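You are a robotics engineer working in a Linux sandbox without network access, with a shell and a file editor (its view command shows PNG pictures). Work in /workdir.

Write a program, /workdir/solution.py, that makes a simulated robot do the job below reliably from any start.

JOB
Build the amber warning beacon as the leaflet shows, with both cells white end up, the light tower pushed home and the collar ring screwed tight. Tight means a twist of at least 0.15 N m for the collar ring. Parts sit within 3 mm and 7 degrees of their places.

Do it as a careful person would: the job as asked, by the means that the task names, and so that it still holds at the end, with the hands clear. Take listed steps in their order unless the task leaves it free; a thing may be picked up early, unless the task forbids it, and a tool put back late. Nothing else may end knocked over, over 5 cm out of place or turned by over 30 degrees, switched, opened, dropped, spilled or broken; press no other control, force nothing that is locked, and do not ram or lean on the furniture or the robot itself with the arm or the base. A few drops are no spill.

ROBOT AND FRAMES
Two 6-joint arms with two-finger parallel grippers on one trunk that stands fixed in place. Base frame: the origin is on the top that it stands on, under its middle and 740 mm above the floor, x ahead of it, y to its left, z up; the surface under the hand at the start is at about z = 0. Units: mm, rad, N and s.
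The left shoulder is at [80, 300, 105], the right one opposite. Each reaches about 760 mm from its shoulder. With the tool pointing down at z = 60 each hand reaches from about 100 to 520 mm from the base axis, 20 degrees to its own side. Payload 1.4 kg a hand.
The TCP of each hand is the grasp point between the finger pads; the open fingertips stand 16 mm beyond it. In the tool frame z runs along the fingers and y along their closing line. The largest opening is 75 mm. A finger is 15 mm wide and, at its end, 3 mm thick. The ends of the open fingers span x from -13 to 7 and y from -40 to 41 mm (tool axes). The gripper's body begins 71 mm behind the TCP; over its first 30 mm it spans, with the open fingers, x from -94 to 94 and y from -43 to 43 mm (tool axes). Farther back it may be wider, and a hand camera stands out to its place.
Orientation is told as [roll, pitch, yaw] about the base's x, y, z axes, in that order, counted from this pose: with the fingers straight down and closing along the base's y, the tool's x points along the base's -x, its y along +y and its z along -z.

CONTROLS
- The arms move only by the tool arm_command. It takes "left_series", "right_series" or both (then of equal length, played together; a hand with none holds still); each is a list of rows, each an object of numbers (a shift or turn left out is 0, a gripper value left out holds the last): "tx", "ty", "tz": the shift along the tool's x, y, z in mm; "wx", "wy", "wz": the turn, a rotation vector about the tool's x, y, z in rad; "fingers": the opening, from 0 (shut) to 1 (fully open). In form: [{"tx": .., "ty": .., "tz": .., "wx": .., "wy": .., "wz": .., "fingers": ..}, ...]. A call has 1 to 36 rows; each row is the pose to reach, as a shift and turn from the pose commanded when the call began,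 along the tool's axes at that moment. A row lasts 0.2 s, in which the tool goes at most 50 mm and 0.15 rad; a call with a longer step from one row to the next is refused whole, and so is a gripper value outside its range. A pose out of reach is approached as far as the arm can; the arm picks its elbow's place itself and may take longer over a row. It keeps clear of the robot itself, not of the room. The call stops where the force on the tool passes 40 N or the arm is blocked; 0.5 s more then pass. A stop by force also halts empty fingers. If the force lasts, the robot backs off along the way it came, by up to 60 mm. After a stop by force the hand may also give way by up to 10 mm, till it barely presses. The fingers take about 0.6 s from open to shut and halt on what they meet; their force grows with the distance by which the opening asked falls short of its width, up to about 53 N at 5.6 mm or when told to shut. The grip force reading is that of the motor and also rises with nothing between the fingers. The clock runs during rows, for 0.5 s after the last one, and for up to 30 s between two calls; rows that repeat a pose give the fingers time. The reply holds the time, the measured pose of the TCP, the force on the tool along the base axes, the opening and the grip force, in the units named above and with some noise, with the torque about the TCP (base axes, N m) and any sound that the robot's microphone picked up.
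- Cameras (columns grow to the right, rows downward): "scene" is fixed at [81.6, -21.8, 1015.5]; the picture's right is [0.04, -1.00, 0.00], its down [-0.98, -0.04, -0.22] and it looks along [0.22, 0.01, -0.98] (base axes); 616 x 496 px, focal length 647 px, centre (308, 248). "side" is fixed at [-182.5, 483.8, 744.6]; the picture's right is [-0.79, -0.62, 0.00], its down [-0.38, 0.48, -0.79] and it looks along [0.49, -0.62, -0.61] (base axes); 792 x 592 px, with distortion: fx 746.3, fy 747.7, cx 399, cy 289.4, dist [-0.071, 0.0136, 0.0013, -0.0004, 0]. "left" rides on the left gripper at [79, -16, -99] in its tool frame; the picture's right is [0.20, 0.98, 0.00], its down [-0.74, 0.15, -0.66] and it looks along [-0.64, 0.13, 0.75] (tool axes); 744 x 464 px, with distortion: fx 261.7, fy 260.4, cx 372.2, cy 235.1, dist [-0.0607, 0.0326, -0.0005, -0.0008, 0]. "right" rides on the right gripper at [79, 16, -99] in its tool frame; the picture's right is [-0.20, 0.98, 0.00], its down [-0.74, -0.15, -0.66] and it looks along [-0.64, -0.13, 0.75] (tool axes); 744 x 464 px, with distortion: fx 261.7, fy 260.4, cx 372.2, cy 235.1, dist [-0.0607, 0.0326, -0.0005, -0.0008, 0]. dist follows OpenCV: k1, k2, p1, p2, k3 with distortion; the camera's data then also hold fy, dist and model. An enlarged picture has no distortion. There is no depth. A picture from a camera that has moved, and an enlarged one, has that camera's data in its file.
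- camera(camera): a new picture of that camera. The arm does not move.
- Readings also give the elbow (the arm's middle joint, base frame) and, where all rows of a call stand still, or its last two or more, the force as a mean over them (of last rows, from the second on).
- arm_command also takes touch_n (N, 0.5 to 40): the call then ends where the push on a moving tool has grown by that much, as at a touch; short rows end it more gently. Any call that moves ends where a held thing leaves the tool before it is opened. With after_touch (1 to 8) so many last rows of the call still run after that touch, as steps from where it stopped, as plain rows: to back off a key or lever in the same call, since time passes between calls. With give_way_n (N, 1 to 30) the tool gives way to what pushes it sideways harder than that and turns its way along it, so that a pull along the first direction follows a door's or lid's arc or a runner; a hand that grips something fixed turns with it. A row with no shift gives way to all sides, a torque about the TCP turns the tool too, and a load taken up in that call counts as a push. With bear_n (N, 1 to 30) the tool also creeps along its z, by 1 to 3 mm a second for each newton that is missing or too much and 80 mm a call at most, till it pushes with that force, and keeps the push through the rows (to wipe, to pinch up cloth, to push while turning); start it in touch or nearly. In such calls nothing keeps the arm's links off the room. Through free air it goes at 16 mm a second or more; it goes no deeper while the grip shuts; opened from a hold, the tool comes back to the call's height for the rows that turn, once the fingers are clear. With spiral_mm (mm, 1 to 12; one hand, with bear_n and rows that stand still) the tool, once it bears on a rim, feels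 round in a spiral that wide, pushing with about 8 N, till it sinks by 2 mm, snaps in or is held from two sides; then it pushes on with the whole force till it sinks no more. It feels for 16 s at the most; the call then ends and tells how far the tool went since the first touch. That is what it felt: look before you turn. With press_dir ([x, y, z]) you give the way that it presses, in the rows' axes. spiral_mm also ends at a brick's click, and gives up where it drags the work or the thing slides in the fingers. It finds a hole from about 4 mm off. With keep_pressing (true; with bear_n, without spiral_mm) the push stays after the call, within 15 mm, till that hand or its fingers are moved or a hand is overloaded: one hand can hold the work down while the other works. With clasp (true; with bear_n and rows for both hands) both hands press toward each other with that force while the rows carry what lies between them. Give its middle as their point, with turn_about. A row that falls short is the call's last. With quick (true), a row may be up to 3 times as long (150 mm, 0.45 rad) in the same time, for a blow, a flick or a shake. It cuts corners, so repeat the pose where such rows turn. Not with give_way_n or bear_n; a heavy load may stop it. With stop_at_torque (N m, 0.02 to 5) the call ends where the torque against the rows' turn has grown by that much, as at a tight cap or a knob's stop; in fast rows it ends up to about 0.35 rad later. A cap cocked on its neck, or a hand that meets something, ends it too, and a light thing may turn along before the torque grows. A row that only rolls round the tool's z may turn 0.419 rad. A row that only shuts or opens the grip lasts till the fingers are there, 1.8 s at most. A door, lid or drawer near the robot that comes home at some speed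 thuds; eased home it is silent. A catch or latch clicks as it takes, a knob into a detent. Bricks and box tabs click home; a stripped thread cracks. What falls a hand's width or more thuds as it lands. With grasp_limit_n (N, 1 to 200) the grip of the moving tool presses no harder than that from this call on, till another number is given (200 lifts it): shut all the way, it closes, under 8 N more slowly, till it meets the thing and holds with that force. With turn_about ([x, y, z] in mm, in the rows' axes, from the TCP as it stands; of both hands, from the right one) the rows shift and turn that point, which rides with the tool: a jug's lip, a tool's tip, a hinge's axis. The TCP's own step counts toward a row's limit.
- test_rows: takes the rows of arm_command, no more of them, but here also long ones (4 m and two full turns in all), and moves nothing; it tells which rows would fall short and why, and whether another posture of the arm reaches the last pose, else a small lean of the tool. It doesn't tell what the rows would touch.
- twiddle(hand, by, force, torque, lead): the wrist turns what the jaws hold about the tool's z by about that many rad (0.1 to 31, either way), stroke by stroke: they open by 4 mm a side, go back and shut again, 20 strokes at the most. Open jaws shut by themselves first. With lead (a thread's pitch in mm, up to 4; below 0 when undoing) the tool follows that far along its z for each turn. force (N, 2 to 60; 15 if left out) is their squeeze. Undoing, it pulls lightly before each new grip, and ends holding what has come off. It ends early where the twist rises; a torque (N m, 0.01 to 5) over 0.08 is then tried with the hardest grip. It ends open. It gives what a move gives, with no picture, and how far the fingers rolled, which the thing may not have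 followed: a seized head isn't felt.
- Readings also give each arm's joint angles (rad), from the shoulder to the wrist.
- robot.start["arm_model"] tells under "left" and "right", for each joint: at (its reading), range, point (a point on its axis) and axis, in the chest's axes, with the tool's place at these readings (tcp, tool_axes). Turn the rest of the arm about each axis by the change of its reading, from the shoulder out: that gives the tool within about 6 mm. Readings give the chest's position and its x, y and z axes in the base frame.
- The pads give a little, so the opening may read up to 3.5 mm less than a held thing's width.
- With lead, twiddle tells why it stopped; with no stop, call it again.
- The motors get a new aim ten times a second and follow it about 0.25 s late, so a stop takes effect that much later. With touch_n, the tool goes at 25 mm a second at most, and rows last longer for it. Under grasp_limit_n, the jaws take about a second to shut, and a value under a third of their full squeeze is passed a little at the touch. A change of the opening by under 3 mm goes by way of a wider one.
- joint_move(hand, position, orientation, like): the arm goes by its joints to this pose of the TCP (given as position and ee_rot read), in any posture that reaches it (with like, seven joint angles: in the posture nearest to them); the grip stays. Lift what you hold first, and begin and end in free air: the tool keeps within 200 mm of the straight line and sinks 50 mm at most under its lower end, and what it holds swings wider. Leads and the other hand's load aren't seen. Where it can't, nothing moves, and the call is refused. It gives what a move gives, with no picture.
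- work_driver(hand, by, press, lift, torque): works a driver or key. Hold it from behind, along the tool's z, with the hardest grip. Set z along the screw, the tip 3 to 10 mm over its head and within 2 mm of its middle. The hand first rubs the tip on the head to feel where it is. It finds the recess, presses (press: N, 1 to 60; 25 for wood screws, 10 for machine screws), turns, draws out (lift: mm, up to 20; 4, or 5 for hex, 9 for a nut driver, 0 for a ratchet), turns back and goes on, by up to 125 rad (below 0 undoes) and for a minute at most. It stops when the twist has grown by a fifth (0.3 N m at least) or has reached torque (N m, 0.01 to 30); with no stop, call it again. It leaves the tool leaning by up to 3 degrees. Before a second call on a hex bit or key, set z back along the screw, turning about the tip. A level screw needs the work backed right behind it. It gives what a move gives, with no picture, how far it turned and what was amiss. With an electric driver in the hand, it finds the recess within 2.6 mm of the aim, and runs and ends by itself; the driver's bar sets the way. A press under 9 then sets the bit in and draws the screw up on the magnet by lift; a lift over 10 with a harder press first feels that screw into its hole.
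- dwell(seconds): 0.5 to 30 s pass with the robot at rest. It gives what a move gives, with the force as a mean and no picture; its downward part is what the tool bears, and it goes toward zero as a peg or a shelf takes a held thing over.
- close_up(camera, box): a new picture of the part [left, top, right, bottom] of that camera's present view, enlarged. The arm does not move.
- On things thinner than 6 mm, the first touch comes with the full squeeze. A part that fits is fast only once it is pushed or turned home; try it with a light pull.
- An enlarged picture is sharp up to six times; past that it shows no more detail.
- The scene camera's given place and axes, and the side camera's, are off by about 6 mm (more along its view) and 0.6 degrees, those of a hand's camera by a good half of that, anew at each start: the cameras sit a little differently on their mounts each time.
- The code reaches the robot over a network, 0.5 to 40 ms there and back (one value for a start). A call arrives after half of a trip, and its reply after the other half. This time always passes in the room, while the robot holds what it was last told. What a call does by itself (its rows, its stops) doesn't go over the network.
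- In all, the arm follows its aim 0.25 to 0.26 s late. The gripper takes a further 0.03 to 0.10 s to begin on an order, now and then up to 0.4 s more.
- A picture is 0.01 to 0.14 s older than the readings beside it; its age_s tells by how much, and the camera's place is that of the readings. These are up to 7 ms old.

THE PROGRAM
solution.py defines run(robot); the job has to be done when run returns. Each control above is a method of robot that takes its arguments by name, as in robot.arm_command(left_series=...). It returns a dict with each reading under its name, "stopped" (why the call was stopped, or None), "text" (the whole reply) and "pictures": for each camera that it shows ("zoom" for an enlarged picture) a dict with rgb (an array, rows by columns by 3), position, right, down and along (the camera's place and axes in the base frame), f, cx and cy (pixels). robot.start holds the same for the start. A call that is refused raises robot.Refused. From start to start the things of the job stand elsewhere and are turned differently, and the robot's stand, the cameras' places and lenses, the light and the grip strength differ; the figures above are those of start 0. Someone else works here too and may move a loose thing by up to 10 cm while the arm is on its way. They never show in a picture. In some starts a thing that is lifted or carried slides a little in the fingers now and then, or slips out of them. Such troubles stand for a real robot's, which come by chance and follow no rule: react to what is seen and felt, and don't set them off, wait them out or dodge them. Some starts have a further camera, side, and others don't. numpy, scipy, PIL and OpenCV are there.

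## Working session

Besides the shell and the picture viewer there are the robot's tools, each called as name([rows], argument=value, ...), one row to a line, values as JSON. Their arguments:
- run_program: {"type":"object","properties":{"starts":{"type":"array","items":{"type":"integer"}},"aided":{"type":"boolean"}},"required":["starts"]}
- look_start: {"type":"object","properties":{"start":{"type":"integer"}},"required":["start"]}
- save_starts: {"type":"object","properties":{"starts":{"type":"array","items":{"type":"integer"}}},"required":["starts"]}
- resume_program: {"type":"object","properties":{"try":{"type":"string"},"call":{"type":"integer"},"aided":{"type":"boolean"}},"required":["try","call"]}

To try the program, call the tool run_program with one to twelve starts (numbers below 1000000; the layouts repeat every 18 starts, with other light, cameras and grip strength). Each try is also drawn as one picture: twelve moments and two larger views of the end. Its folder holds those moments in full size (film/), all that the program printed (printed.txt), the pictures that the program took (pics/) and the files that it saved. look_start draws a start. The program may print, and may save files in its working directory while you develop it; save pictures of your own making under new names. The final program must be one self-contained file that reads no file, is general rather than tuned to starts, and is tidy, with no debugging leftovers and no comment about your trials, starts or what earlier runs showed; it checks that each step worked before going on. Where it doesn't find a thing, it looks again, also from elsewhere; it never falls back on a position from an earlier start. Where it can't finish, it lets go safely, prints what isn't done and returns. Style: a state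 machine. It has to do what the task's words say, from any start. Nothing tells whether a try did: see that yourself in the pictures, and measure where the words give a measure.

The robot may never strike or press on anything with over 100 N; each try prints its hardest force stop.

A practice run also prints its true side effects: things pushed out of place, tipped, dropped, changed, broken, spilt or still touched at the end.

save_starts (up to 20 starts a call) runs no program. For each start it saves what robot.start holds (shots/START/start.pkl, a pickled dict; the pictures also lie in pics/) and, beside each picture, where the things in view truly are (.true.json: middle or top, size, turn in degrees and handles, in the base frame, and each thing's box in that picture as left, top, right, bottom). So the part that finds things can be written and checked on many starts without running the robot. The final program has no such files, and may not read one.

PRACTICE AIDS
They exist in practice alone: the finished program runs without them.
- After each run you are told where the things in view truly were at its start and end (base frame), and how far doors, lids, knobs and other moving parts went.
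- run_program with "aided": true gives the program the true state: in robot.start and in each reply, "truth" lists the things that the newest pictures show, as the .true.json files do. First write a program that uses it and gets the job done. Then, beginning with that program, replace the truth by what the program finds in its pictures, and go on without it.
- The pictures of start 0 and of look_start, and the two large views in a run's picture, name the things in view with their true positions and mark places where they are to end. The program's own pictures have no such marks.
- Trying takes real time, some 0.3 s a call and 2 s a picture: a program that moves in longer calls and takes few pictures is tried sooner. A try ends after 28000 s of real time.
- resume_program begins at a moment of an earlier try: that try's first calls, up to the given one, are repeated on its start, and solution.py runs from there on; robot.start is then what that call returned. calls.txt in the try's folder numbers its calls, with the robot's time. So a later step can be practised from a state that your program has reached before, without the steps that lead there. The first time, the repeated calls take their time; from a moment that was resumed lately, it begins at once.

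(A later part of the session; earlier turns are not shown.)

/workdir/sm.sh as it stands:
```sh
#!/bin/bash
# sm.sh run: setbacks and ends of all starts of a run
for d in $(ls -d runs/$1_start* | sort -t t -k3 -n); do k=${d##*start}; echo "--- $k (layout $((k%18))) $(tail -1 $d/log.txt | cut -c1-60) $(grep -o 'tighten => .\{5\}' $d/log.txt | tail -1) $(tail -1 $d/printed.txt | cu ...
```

run_program(starts=[109,110,111,112,113,114,115,116])

```text
start 109: the program ran to its end; ended at 606 s after 466 calls; force stops 0; side effects: none; picture: runs/033_start109/film.png
truly, at the start (base frame, mm): beacon base middle [350.0, -79.0, 37.0], turned -96.0 degrees; blue cell middle [337.0, 73.0, 14.0], turned 13.0 degrees; blue cell middle [76.0, -56.0, 14.0], turned 52.0 degrees; round flasher board middle [205.0, -156.0, 6.0], turned 84.0 degrees; seal ring middle [187.0, -19.0, 27.0], turned 90.0 degrees; amber lens middle [351.0, -281.0, 31.0], turned 155.0 degrees; light tower middle [138.0, -224.0, 7.0], turned 155.0 degrees; collar ring middle [196.0, -319.0, 10.0], turned -163.0 degrees; flasher board middle [316.0, 264.0, 21.0], turned -90.0 degrees; flasher board middle [316.0, 216.0, 21.0], turned -90.0 degrees; red lens middle [288.0, 360.0, 22.0], turned -94.0 degrees; parts holder middle [293.0, 240.0, 10.0], turned -90.0 degrees; leaflet middle [517.0, 405.0, 133.0], turned -90.0 degrees; flasher board middle [272.0, 264.0, 21.0], turned -90.0 degrees; flasher board middle [272.0, 216.0, 21.0], turned -90.0 degrees; leaflet middle [525.0, -171.0, 133.0], turned -91.0 degrees
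truly, at the end (base frame, mm): beacon base middle [298.0, -187.0, 37.0], turned 143.0 degrees; blue cell middle [305.0, -193.0, 52.0], turned -144.0 degrees; blue cell middle [290.0, -182.0, 52.0], turned -44.0 degrees; round flasher board middle [298.0, -187.0, 72.0], turned 143.0 degrees; seal ring middle [298.0, -187.0, 48.0], turned 26.0 degrees; amber lens middle [298.0, -187.0, 81.0], turned 126.0 degrees; light tower middle [298.0, -187.0, 86.0], turned 143.0 degrees; collar ring middle [298.0, -187.0, 46.0], turned -137.0 degrees; flasher board middle [316.0, 264.0, 21.0], turned -90.0 degrees; flasher board middle [316.0, 216.0, 21.0], turned -90.0 degrees; red lens middle [288.0, 360.0, 22.0], turned -94.0 degrees; parts holder middle [293.0, 240.0, 10.0], turned -90.0 degrees; leaflet middle [517.0, 405.0, 133.0], turned -90.0 degrees; flasher board middle [272.0, 264.0, 21.0], turned -90.0 degrees; flasher board middle [272.0, 216.0, 21.0], turned -90.0 degrees; speaker middle [173.0, 240.0, 9.0], turned 90.0 degrees
The beacon is built.

start 110: the program ran to its end; ended at 456 s after 318 calls; force stops 0; side effects: bc tower is still touched; picture: runs/033_start110/film.png
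truly, at the start (base frame, mm): beacon base middle [307.0, -328.0, 37.0], turned -73.0 degrees; blue cell middle [472.0, -148.0, 14.0], turned 168.0 degrees; blue cell middle [145.0, -485.0, 14.0], turned -76.0 degrees; round flasher board middle [353.0, -83.0, 6.0], turned -21.0 degrees; seal ring middle [296.0, -224.0, 27.0], turned 85.0 degrees; amber lens middle [265.0, -416.0, 31.0], turned 176.0 degrees; light tower middle [384.0, -449.0, 7.0], turned 46.0 degrees; collar ring middle [192.0, -312.0, 10.0], turned -55.0 degrees; parts holder middle [334.0, -228.0, 15.0], turned -95.0 degrees; red lens middle [388.0, 160.0, 22.0], turned -94.0 degrees; light bar base middle [273.0, 205.0, 16.0], turned -90.0 degrees; leaflet middle [539.0, -443.0, 133.0], turned -94.0 degrees; leaflet middle [617.0, 205.0, 133.0], turned -90.0 degrees; flasher board middle [416.0, 64.0, 21.0], turned -90.0 degrees; flasher board middle [372.0, 64.0, 21.0], turned -90.0 degrees; parts holder middle [393.0, 40.0, 10.0], turned -90.0 degrees
truly, at the end (base frame, mm): beacon base middle [307.0, -329.0, 37.0], turned -157.0 degrees; blue cell middle [316.0, -326.0, 52.0], turned -151.0 degrees; blue cell middle [299.0, -333.0, 52.0], turned -54.0 degrees; round flasher board middle [223.0, -103.0, 114.0], turned -130.0 degrees; seal ring middle [296.0, -224.0, 27.0], turned 85.0 degrees; amber lens middle [265.0, -416.0, 31.0], turned 176.0 degrees; light tower middle [224.0, -102.0, 128.0], turned 50.0 degrees; collar ring middle [192.0, -312.0, 10.0], turned -55.0 degrees; red lens middle [388.0, 160.0, 22.0], turned -94.0 degrees; light bar base middle [273.0, 205.0, 16.0], turned -90.0 degrees; speaker middle [273.0, 40.0, 9.0], turned 90.0 degrees; parts holder middle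 [334.0, -228.0, 15.0], turned -95.0 degrees; flasher board middle [372.0, 16.0, 21.0], turned -90.0 degrees; leaflet middle [617.0, 205.0, 133.0], turned -90.0 degrees; flasher board middle [416.0, 64.0, 21.0], turned -90.0 degrees; flasher board middle [372.0, 64.0, 21.0], turned -90.0 degrees
check: the base is not where it was expected
fit: the board is not where it was expected
fit: the board is not where it was expected
set_aside: no place to lay the tower down
set_aside: no place to lay the tower down
set_aside: no place to lay the tower down
set_aside: no place to lay the tower down
set_aside: no place to lay the tower down
set_aside: no place to lay the tower down
no place to lay the tower down
Not done: fitting the tower, fitting the seal, fitting the lens, fitting the collar, tightening the collar

start 111: the program ran to its end; ended at 377 s after 255 calls; force stops 0; side effects: bc tower is still touched; picture: runs/033_start111/film.png
truly, at the start (base frame, mm): beacon base middle [328.0, -146.0, 37.0], turned 92.0 degrees; blue cell middle [370.0, 102.0, 14.0], turned -176.0 degrees; blue cell middle [244.0, -148.0, 14.0], turned 56.0 degrees; round flasher board middle [199.0, -70.0, 6.0], turned -158.0 degrees; seal ring middle [159.0, 39.0, 27.0], turned 87.0 degrees; amber lens middle [269.0, -263.0, 31.0], turned -176.0 degrees; light tower middle [283.0, -77.0, 7.0], turned 19.0 degrees; collar ring middle [380.0, -62.0, 10.0], turned -4.0 degrees; flasher board middle [416.0, 314.0, 21.0], turned -90.0 degrees; flasher board middle [372.0, 314.0, 21.0], turned -90.0 degrees; flasher board middle [416.0, 266.0, 21.0], turned -90.0 degrees; flasher board middle [372.0, 266.0, 21.0], turned -90.0 degrees; parts holder middle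 [393.0, 290.0, 10.0], turned -90.0 degrees; red lens middle [388.0, 410.0, 22.0], turned -94.0 degrees; speaker middle [273.0, 290.0, 9.0], turned 90.0 degrees; light bar base middle [273.0, 455.0, 16.0], turned -90.0 degrees
truly, at the end (base frame, mm): beacon base middle [329.0, -146.0, 37.0], turned 92.0 degrees; blue cell middle [329.0, -137.0, 52.0], turned 140.0 degrees; blue cell middle [329.0, -156.0, 52.0], turned -42.0 degrees; round flasher board middle [225.0, -93.0, 112.0], turned 143.0 degrees; seal ring middle [159.0, 39.0, 27.0], turned 87.0 degrees; amber lens middle [269.0, -263.0, 31.0], turned -176.0 degrees; light tower middle [226.0, -91.0, 126.0], turned -37.0 degrees; collar ring middle [380.0, -62.0, 10.0], turned -4.0 degrees; flasher board middle [416.0, 314.0, 21.0], turned -90.0 degrees; flasher board middle [372.0, 314.0, 21.0], turned -90.0 degrees; flasher board middle [416.0, 266.0, 21.0], turned -90.0 degrees; flasher board middle [372.0, 266.0, 21.0], turned -90.0 degrees; parts holder middle [393.0, 290.0, 10.0], turned -90.0 degrees; red lens middle [388.0, 410.0, 22.0], turned -94.0 degrees; speaker middle [273.0, 290.0, 9.0], turned 90.0 degrees; parts holder middle [197.0, 37.0, 15.0], turned -93.0 degrees
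fetch: the right arm was stopped on its way
check: the base is not where it was expected
fit: the board is not where it was expected
fit: the board is not where it was expected
set_aside: no place to lay the tower down
set_aside: no place to lay the tower down
set_aside: no place to lay the tower down
set_aside: no place to lay the tower down
set_aside: no place to lay the tower down
set_aside: no place to lay the tower down
no place to lay the tower down
Not done: fitting the tower, fitting the seal, fitting the lens, fitting the collar, tightening the collar

start 112: the program ran to its end; ended at 199 s after 115 calls; force stops 0; side effects: bc board is still touched; picture: runs/033_start112/film.png
truly, at the start (base frame, mm): beacon base middle [288.0, -390.0, 37.0], turned 137.0 degrees; blue cell middle [388.0, -288.0, 14.0], turned -95.0 degrees; blue cell middle [441.0, -200.0, 14.0], turned -22.0 degrees; seal ring middle [176.0, -189.0, 27.0], turned 79.0 degrees; amber lens middle [438.0, -446.0, 31.0], turned -165.0 degrees; light tower middle [205.0, -394.0, 7.0], turned -16.0 degrees; collar ring middle [382.0, -347.0, 10.0], turned 13.0 degrees; red lens middle [388.0, 160.0, 22.0], turned -94.0 degrees; light bar base middle [273.0, 205.0, 16.0], turned -90.0 degrees; leaflet middle [627.0, -333.0, 133.0], turned -87.0 degrees; leaflet middle [617.0, 205.0, 133.0], turned -90.0 degrees; parts holder middle [213.0, -196.0, 15.0], turned -101.0 degrees; flasher board middle [416.0, 64.0, 21.0], turned -90.0 degrees; parts holder middle [393.0, 40.0, 10.0], turned -90.0 degrees; flasher board middle [416.0, 16.0, 21.0], turned -90.0 degrees; flasher board middle [372.0, 16.0, 21.0], turned -90.0 degrees
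truly, at the end (base frame, mm): beacon base middle [288.0, -390.0, 37.0], turned 137.0 degrees; blue cell middle [295.0, -396.0, 52.0], turned -115.0 degrees; blue cell middle [282.0, -384.0, 52.0], turned -10.0 degrees; round flasher board middle [125.0, -473.0, 38.0], turned -49.0 degrees; seal ring middle [176.0, -189.0, 27.0], turned 79.0 degrees; amber lens middle [438.0, -446.0, 31.0], turned -165.0 degrees; light tower middle [205.0, -394.0, 7.0], turned -16.0 degrees; collar ring middle [382.0, -347.0, 10.0], turned 13.0 degrees; red lens middle [388.0, 160.0, 22.0], turned -94.0 degrees; light bar base middle [273.0, 205.0, 16.0], turned -90.0 degrees; leaflet middle [617.0, 205.0, 133.0], turned -90.0 degrees; flasher board middle [416.0, 64.0, 21.0], turned -90.0 degrees; flasher board middle [372.0, 64.0, 21.0], turned -90.0 degrees; parts holder middle [393.0, 40.0, 10.0], turned -90.0 degrees; parts holder middle [213.0, -196.0, 15.0], turned -101.0 degrees; flasher board middle [416.0, 16.0, 21.0], turned -90.0 degrees
fit: no clear way for the right arm
fit: no clear way for the right arm
set_aside: no clear way for the right arm
set_aside: no clear way for the right arm
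set_aside: no clear way for the right arm
set_aside: no clear way for the right arm
set_aside: no clear way for the right arm
set_aside: no clear way for the right arm
no clear way for the right arm
no clear way for the right arm
Not done: fitting the board, fitting the tower, fitting the seal, fitting the lens, fitting the collar, tightening the collar

start 113: the program ran to its end; ended at 278 s after 188 calls; force stops 0; side effects: bc cell1 is still touched; picture: runs/033_start113/film.png
truly, at the start (base frame, mm): beacon base middle [360.0, -301.0, 37.0], turned -58.0 degrees; blue cell middle [356.0, 126.0, 14.0], turned -164.0 degrees; blue cell middle [248.0, -204.0, 14.0], turned -22.0 degrees; round flasher board middle [191.0, -325.0, 6.0], turned 57.0 degrees; seal ring middle [272.0, -75.0, 27.0], turned 74.0 degrees; amber lens middle [259.0, 49.0, 31.0], turned 130.0 degrees; light tower middle [302.0, -203.0, 7.0], turned -177.0 degrees; collar ring middle [167.0, -23.0, 10.0], turned -59.0 degrees; flasher board middle [416.0, 264.0, 21.0], turned -90.0 degrees; flasher board middle [372.0, 264.0, 21.0], turned -90.0 degrees; red lens middle [388.0, 360.0, 22.0], turned -94.0 degrees; parts holder middle [393.0, 240.0, 10.0], turned -90.0 degrees; flasher board middle [416.0, 216.0, 21.0], turned -90.0 degrees; flasher board middle [372.0, 216.0, 21.0], turned -90.0 degrees; speaker middle [273.0, 240.0, 9.0], turned 90.0 degrees; light bar base middle [273.0, 405.0, 16.0], turned -90.0 degrees
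truly, at the end (base frame, mm): beacon base middle [160.0, -124.0, 37.0], turned -147.0 degrees; blue cell middle [113.0, -126.0, 8.0], turned 89.0 degrees; blue cell middle [236.0, -104.0, 126.0], turned 1.0 degrees; round flasher board middle [191.0, -325.0, 6.0], turned 57.0 degrees; seal ring middle [272.0, -75.0, 27.0], turned 74.0 degrees; amber lens middle [259.0, 49.0, 31.0], turned 130.0 degrees; light tower middle [302.0, -203.0, 7.0], turned -177.0 degrees; collar ring middle [167.0, -23.0, 10.0], turned -59.0 degrees; flasher board middle [416.0, 264.0, 21.0], turned -90.0 degrees; flasher board middle [372.0, 264.0, 21.0], turned -90.0 degrees; red lens middle [388.0, 360.0, 22.0], turned -94.0 degrees; parts holder middle [393.0, 240.0, 10.0], turned -90.0 degrees; flasher board middle [416.0, 216.0, 21.0], turned -90.0 degrees; flasher board middle [372.0, 216.0, 21.0], turned -90.0 degrees; parts holder middle [308.0, -86.0, 15.0], turned -106.0 degrees; speaker middle [273.0, 240.0, 9.0], turned 90.0 degrees
check: the cell is not where it was expected
fetch: no way to take the cell to its place
fit: the cell has slid too far in the fingers
fit: the base is not where it was expected
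set_aside: a pose is out of the right arm's reach
set_aside: a pose is out of the right arm's reach
set_aside: a pose is out of the right arm's reach
set_aside: a pose is out of the right arm's reach
set_aside: a pose is out of the right arm's reach
set_aside: a pose is out of the right arm's reach
a pose is out of the right arm's reach
Not done: fitting the cell, fitting the cell, fitting the board, fitting the tower, fitting the seal, fitting the lens, fitting the collar, tightening the collar

start 114: the program ran to its end; ended at 301 s after 190 calls; force stops 0; side effects: none; picture: runs/033_start114/film.png
truly, at the start (base frame, mm): beacon base middle [459.0, -239.0, 37.0], turned 70.0 degrees; blue cell middle [398.0, -25.0, 14.0], turned -90.0 degrees; blue cell middle [162.0, -396.0, 14.0], turned 36.0 degrees; round flasher board middle [353.0, -192.0, 6.0], turned -152.0 degrees; seal ring middle [198.0, -135.0, 27.0], turned 57.0 degrees; amber lens middle [466.0, -353.0, 31.0], turned -1.0 degrees; light tower middle [361.0, -98.0, 7.0], turned 37.0 degrees; collar ring middle [266.0, -402.0, 10.0], turned -126.0 degrees; red lens middle [388.0, 260.0, 22.0], turned -94.0 degrees; light bar base middle [273.0, 305.0, 16.0], turned -90.0 degrees; flasher board middle [416.0, 164.0, 21.0], turned -90.0 degrees; flasher board middle [372.0, 164.0, 21.0], turned -90.0 degrees; parts holder middle [393.0, 140.0, 10.0], turned -90.0 degrees; flasher board middle [416.0, 116.0, 21.0], turned -90.0 degrees; flasher board middle [372.0, 116.0, 21.0], turned -90.0 degrees; leaflet middle [617.0, 305.0, 133.0], turned -90.0 degrees
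truly, at the end (base frame, mm): beacon base middle [311.0, -287.0, 37.0], turned 32.0 degrees; blue cell middle [436.0, 26.0, 8.0], turned 55.0 degrees; blue cell middle [303.0, -292.0, 52.0], turned 115.0 degrees; round flasher board middle [353.0, -192.0, 6.0], turned -152.0 degrees; seal ring middle [198.0, -135.0, 27.0], turned 57.0 degrees; amber lens middle [466.0, -353.0, 31.0], turned -1.0 degrees; light tower middle [361.0, -98.0, 7.0], turned 37.0 degrees; collar ring middle [266.0, -402.0, 10.0], turned -126.0 degrees; red lens middle [388.0, 260.0, 22.0], turned -94.0 degrees; parts holder middle [230.0, -156.0, 15.0], turned -123.0 degrees; flasher board middle [416.0, 164.0, 21.0], turned -90.0 degrees; light bar base middle [273.0, 305.0, 16.0], turned -90.0 degrees; flasher board middle [372.0, 164.0, 21.0], turned -90.0 degrees; parts holder middle [393.0, 140.0, 10.0], turned -90.0 degrees; flasher board middle [416.0, 116.0, 21.0], turned -90.0 degrees; flasher board middle [372.0, 116.0, 21.0], turned -90.0 degrees
fetch: the fingers did not close on the cell
fetch: the cell is not where it was expected
fetch: the fingers did not close on the cell
fetch: the fingers did not close on the cell
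fetch: the cell is not where it was expected
fetch: the left arm was stopped on its way
the cell is not where it was expected
Not done: fitting the cell, fitting the board, fitting the tower, fitting the seal, fitting the lens, fitting the collar, tightening the collar

start 115: the program ran to its end; ended at 433 s after 280 calls; force stops 0; side effects: none; picture: runs/033_start115/film.png
truly, at the start (base frame, mm): beacon base middle [420.0, -118.0, 37.0], turned -35.0 degrees; blue cell middle [96.0, 18.0, 14.0], turned -34.0 degrees; blue cell middle [225.0, -133.0, 14.0], turned 63.0 degrees; round flasher board middle [321.0, -121.0, 6.0], turned -158.0 degrees; seal ring middle [170.0, -31.0, 27.0], turned 101.0 degrees; amber lens middle [203.0, -269.0, 31.0], turned -96.0 degrees; light tower middle [269.0, -338.0, 7.0], turned -91.0 degrees; collar ring middle [291.0, -274.0, 10.0], turned -41.0 degrees; flasher board middle [416.0, 264.0, 21.0], turned -90.0 degrees; flasher board middle [372.0, 264.0, 21.0], turned -90.0 degrees; red lens middle [388.0, 360.0, 22.0], turned -94.0 degrees; parts holder middle [393.0, 240.0, 10.0], turned -90.0 degrees; flasher board middle [416.0, 216.0, 21.0], turned -90.0 degrees; flasher board middle [372.0, 216.0, 21.0], turned -90.0 degrees; speaker middle [273.0, 240.0, 9.0], turned 90.0 degrees; light bar base middle [273.0, 405.0, 16.0], turned -90.0 degrees
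truly, at the end (base frame, mm): beacon base middle [312.0, -191.0, 37.0], turned 52.0 degrees; blue cell middle [318.0, -184.0, 52.0], turned -28.0 degrees; blue cell middle [306.0, -199.0, 52.0], turned 35.0 degrees; round flasher board middle [312.0, -191.0, 72.0], turned 52.0 degrees; seal ring middle [170.0, -31.0, 27.0], turned 101.0 degrees; amber lens middle [203.0, -269.0, 31.0], turned -96.0 degrees; light tower middle [269.0, -338.0, 7.0], turned -91.0 degrees; collar ring middle [291.0, -274.0, 10.0], turned -41.0 degrees; flasher board middle [416.0, 264.0, 21.0], turned -90.0 degrees; flasher board middle [372.0, 264.0, 21.0], turned -90.0 degrees; red lens middle [388.0, 360.0, 22.0], turned -94.0 degrees; parts holder middle [393.0, 240.0, 10.0], turned -90.0 degrees; flasher board middle [416.0, 216.0, 21.0], turned -90.0 degrees; flasher board middle [372.0, 216.0, 21.0], turned -90.0 degrees; speaker middle [273.0, 240.0, 9.0], turned 90.0 degrees; light bar base middle [273.0, 405.0, 16.0], turned -90.0 degrees
fetch: the fingers did not close on the tower
fetch: the fingers did not close on the tower
fetch: the fingers did not close on the tower
fetch: the fingers did not close on the tower
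fetch: the fingers did not close on the tower
fetch: a pose is out of the right arm's reach
Not done: fitting the tower, fitting the seal, fitting the lens, fitting the collar, tightening the collar

start 116: the program ran to its end; ended at 649 s after 406 calls; force stops 0; side effects: none; picture: runs/033_start116/film.png
truly, at the start (base frame, mm): beacon base middle [322.0, -202.0, 37.0], turned -96.0 degrees; blue cell middle [422.0, -50.0, 14.0], turned 58.0 degrees; blue cell middle [158.0, -158.0, 14.0], turned -119.0 degrees; round flasher board middle [138.0, -212.0, 6.0], turned 114.0 degrees; seal ring middle [285.0, -30.0, 27.0], turned 86.0 degrees; amber lens middle [330.0, -328.0, 31.0], turned -13.0 degrees; light tower middle [238.0, -151.0, 7.0], turned -151.0 degrees; collar ring middle [147.0, -47.0, 10.0], turned 50.0 degrees; flasher board middle [416.0, 264.0, 21.0], turned -90.0 degrees; flasher board middle [372.0, 264.0, 21.0], turned -90.0 degrees; red lens middle [388.0, 360.0, 22.0], turned -94.0 degrees; parts holder middle [393.0, 240.0, 10.0], turned -90.0 degrees; flasher board middle [416.0, 216.0, 21.0], turned -90.0 degrees; flasher board middle [372.0, 216.0, 21.0], turned -90.0 degrees; speaker middle [273.0, 240.0, 9.0], turned 90.0 degrees; light bar base middle [273.0, 405.0, 16.0], turned -90.0 degrees
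truly, at the end (base frame, mm): beacon base middle [260.0, -286.0, 37.0], turned -144.0 degrees; blue cell middle [253.0, -291.0, 52.0], turned -53.0 degrees; blue cell middle [268.0, -281.0, 52.0], turned -105.0 degrees; round flasher board middle [361.0, -247.0, 6.0], turned 4.0 degrees; seal ring middle [285.0, -30.0, 27.0], turned 86.0 degrees; amber lens middle [328.0, -330.0, 31.0], turned -14.0 degrees; light tower middle [362.0, -271.0, 8.0], turned 2.0 degrees; collar ring middle [147.0, -47.0, 10.0], turned 50.0 degrees; flasher board middle [416.0, 264.0, 21.0], turned -90.0 degrees; flasher board middle [372.0, 264.0, 21.0], turned -90.0 degrees; red lens middle [388.0, 360.0, 22.0], turned -94.0 degrees; parts holder middle [393.0, 240.0, 10.0], turned -90.0 degrees; flasher board middle [416.0, 216.0, 21.0], turned -90.0 degrees; flasher board middle [372.0, 216.0, 21.0], turned -90.0 degrees; speaker middle [273.0, 240.0, 9.0], turned 90.0 degrees; parts holder middle [323.0, -32.0, 15.0], turned -94.0 degrees
check: the cell is not where it was expected
fetch: no way to take the cell to its place
fit: the base is not where it was expected
fit: the tower did not snap in
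fit: the tower has slid too far in the fingers
fit: the board is not where it was expected
fit: the board is not where it was expected
fit: the board is not where it was expected
fit: the board is not where it was expected
Not done: fitting the tower, fitting the seal, fitting the lens, fitting the collar, tightening the collar
```

```bash
cd /workdir; ./sm.sh 033
```

```text
--- 109 (layout 1) [466 606s] END cpu 179 tighten => 0.403 The beacon is built.
--- 110 (layout 2) [318 456s] END cpu 280  Not done: fitting the tower, fitting the seal, fitting the lens, fitti
[212 279s]  check the base is not where it was expected | must_see:1683 < check:2125
[314 435s]  fit the board is not where it was expected | must_see:1683 < target:1790 < align:1798
[317 442s]  fit the board is not where it was expected | must_see:1683 < target:1790 < align:1798
[317 442s]  set_aside no place to lay the tower down | aside:1524 < set_aside:2098
[317 442s]  set_aside no place to lay the tower down | aside:1524 < set_aside:2098
[317 442s]  set_aside no place to lay the tower down | aside:1524 < set_aside:2098
[317 442s]  set_aside no place to lay the tower down | aside:1524 < set_aside:2098
[317 442s]  set_aside no place to lay the tower down | aside:1524 < set_aside:2098
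--- 111 (layout 3) [255 377s] END cpu 164  Not done: fitting the tower, fitting the seal, fitting the lens, fitti
[144 217s]  fetch the right arm was stopped on its way | sweep:744 < travel:1066 < put_down:1777
[209 298s]  check the base is not where it was expected | must_see:1683 < check:2125
[248 355s]  fit the board is not where it was expected | must_see:1683 < target:1790 < align:1798
[254 366s]  fit the board is not where it was expected | must_see:1683 < target:1790 < align:1798
[254 366s]  set_aside no place to lay the tower down | aside:1524 < set_aside:2098
[254 366s]  set_aside no place to lay the tower down | aside:1524 < set_aside:2098
[254 366s]  set_aside no place to lay the tower down | aside:1524 < set_aside:2098
[254 366s]  set_aside no place to lay the tower down | aside:1524 < set_aside:2098
--- 112 (layout 4) [115 199s] END cpu 193  Not done: fitting the board, fitting the tower, fitting the seal, fitt
[113 185s]  fit no clear way for the right arm | route:1054 < travel:1064 < insert:1813
[114 190s]  fit no clear way for the right arm | route:1054 < travel:1064 < insert:1813
[115 199s]  set_aside no clear way for the right arm | route:1054 < travel:1064 < put_down:1777
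[115 199s]  set_aside no clear way for the right arm | route:1054 < travel:1064 < put_down:1777
[115 199s]  set_aside no clear way for the right arm | route:1054 < travel:1064 < put_down:1777
[115 199s]  set_aside no clear way for the right arm | route:1054 < travel:1064 < put_down:1777
[115 199s]  set_aside no clear way for the right arm | route:1054 < travel:1064 < put_down:1777
[115 199s]  set_aside no clear way for the right arm | route:1054 < travel:1064 < put_down:1777
--- 113 (layout 5) [188 278s] END cpu 138  Not done: fitting the cell, fitting the cell, fitting the board, fitti
[117 168s]  check the cell is not where it was expected | must_see:1683 < check:2125
[118 172s]  fetch no way to take the cell to its place | fetch:2078
[169 248s]  fit the cell has slid too far in the fingers | align:1805 < insert:1817
[173 256s]  fit the base is not where it was expected | must_see:1683 < target:1793 < align:1798
[187 272s]  set_aside a pose is out of the right arm's reach | travel:1060 < put_down:1777 < set_aside:2098
[187 272s]  set_aside a pose is out of the right arm's reach | travel:1060 < put_down:1777 < set_aside:2098
[187 272s]  set_aside a pose is out of the right arm's reach | travel:1060 < put_down:1777 < set_aside:2098
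[187 272s]  set_aside a pose is out of the right arm's reach | travel:1060 < put_down:1777 < set_aside:2098
--- 114 (layout 6) [190 301s] END cpu 123  Not done: fitting the cell, fitting the board, fitting the tower, fitt
[96 172s]  fetch the fingers did not close on the cell | pick:1725 < carry_out:2090 < fetch:2079
[100 176s]  fetch the cell is not where it was expected | must_see:1683 < pick:1710 < carry_out:2090
[127 208s]  fetch the fingers did not close on the cell | pick:1725 < carry_out:2090 < fetch:2079
[142 222s]  fetch the fingers did not close on the cell | pick:1725 < carry_out:2090 < fetch:2079
[146 227s]  fetch the cell is not where it was expected | must_see:1683 < pick:1710 < carry_out:2090
[178 280s]  fetch the left arm was stopped on its way | sweep:744 < travel:1066 < put_down:1777
[187 290s]  set_aside the cell is not where it was expected | must_see:1683 < put_down:1784 < set_aside:2098
--- 115 (layout 7) [280 433s] END cpu 123  Not done: fitting the tower, fitting the seal, fitting the lens, fitti
[177 265s]  fetch the fingers did not close on the tower | pick:1725 < carry_out:2090 < fetch:2079
[197 302s]  fetch the fingers did not close on the tower | pick:1725 < carry_out:2090 < fetch:2079
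[217 349s]  fetch the fingers did not close on the tower | pick:1725 < carry_out:2090 < fetch:2079
[243 385s]  fetch the fingers did not close on the tower | pick:1725 < carry_out:2090 < fetch:2079
[269 425s]  fetch the fingers did not close on the tower | pick:1725 < carry_out:2090 < fetch:2079
[279 431s]  fetch a pose is out of the right arm's reach | line:765 < glide:772 < pick:1715
--- 116 (layout 8) [406 649s] END cpu 288  Not done: fitting the tower, fitting the seal, fitting the lens, fitti
[86 151s]  check the cell is not where it was expected | must_see:1683 < check:2125
[87 154s]  fetch no way to take the cell to its place | fetch:2078
[139 232s]  fit the base is not where it was expected | must_see:1683 < target:1793 < align:1798
[320 520s]  fit the tower did not snap in | fit:2111
[328 531s]  fit the tower has slid too far in the fingers | align:1805 < insert:1814
[359 571s]  fit the board is not where it was expected | must_see:1683 < target:1790 < align:1798
[368 586s]  fit the board is not where it was expected | must_see:1683 < target:1790 < align:1798
[393 622s]  fit the board is not where it was expected | must_see:1683 < target:1790 < align:1798
```

```bash
cd /workdir && wc -l src/*.py && ls runs | tail -20
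```

```text
    29 src/00_head.py
    73 src/05_geom.py
   151 src/10_shapes.py
    98 src/12_parts.py
   176 src/20_vision.py
   309 src/30_arm.py
    83 src/35_calib.py
   171 src/40_world.py
   237 src/45_survey.py
   253 src/50_plan.py
   397 src/60_skills.py
   219 src/70_job.py
  2196 total
029_start0
030_start0
031_start1
031_start10
031_start11
031_start17
031_start4
031_start8
032_start10
032_start17
032_start19
032_start8
033_start109
033_start110
033_start111
033_start112
033_start113
033_start114
033_start115
033_start116
```

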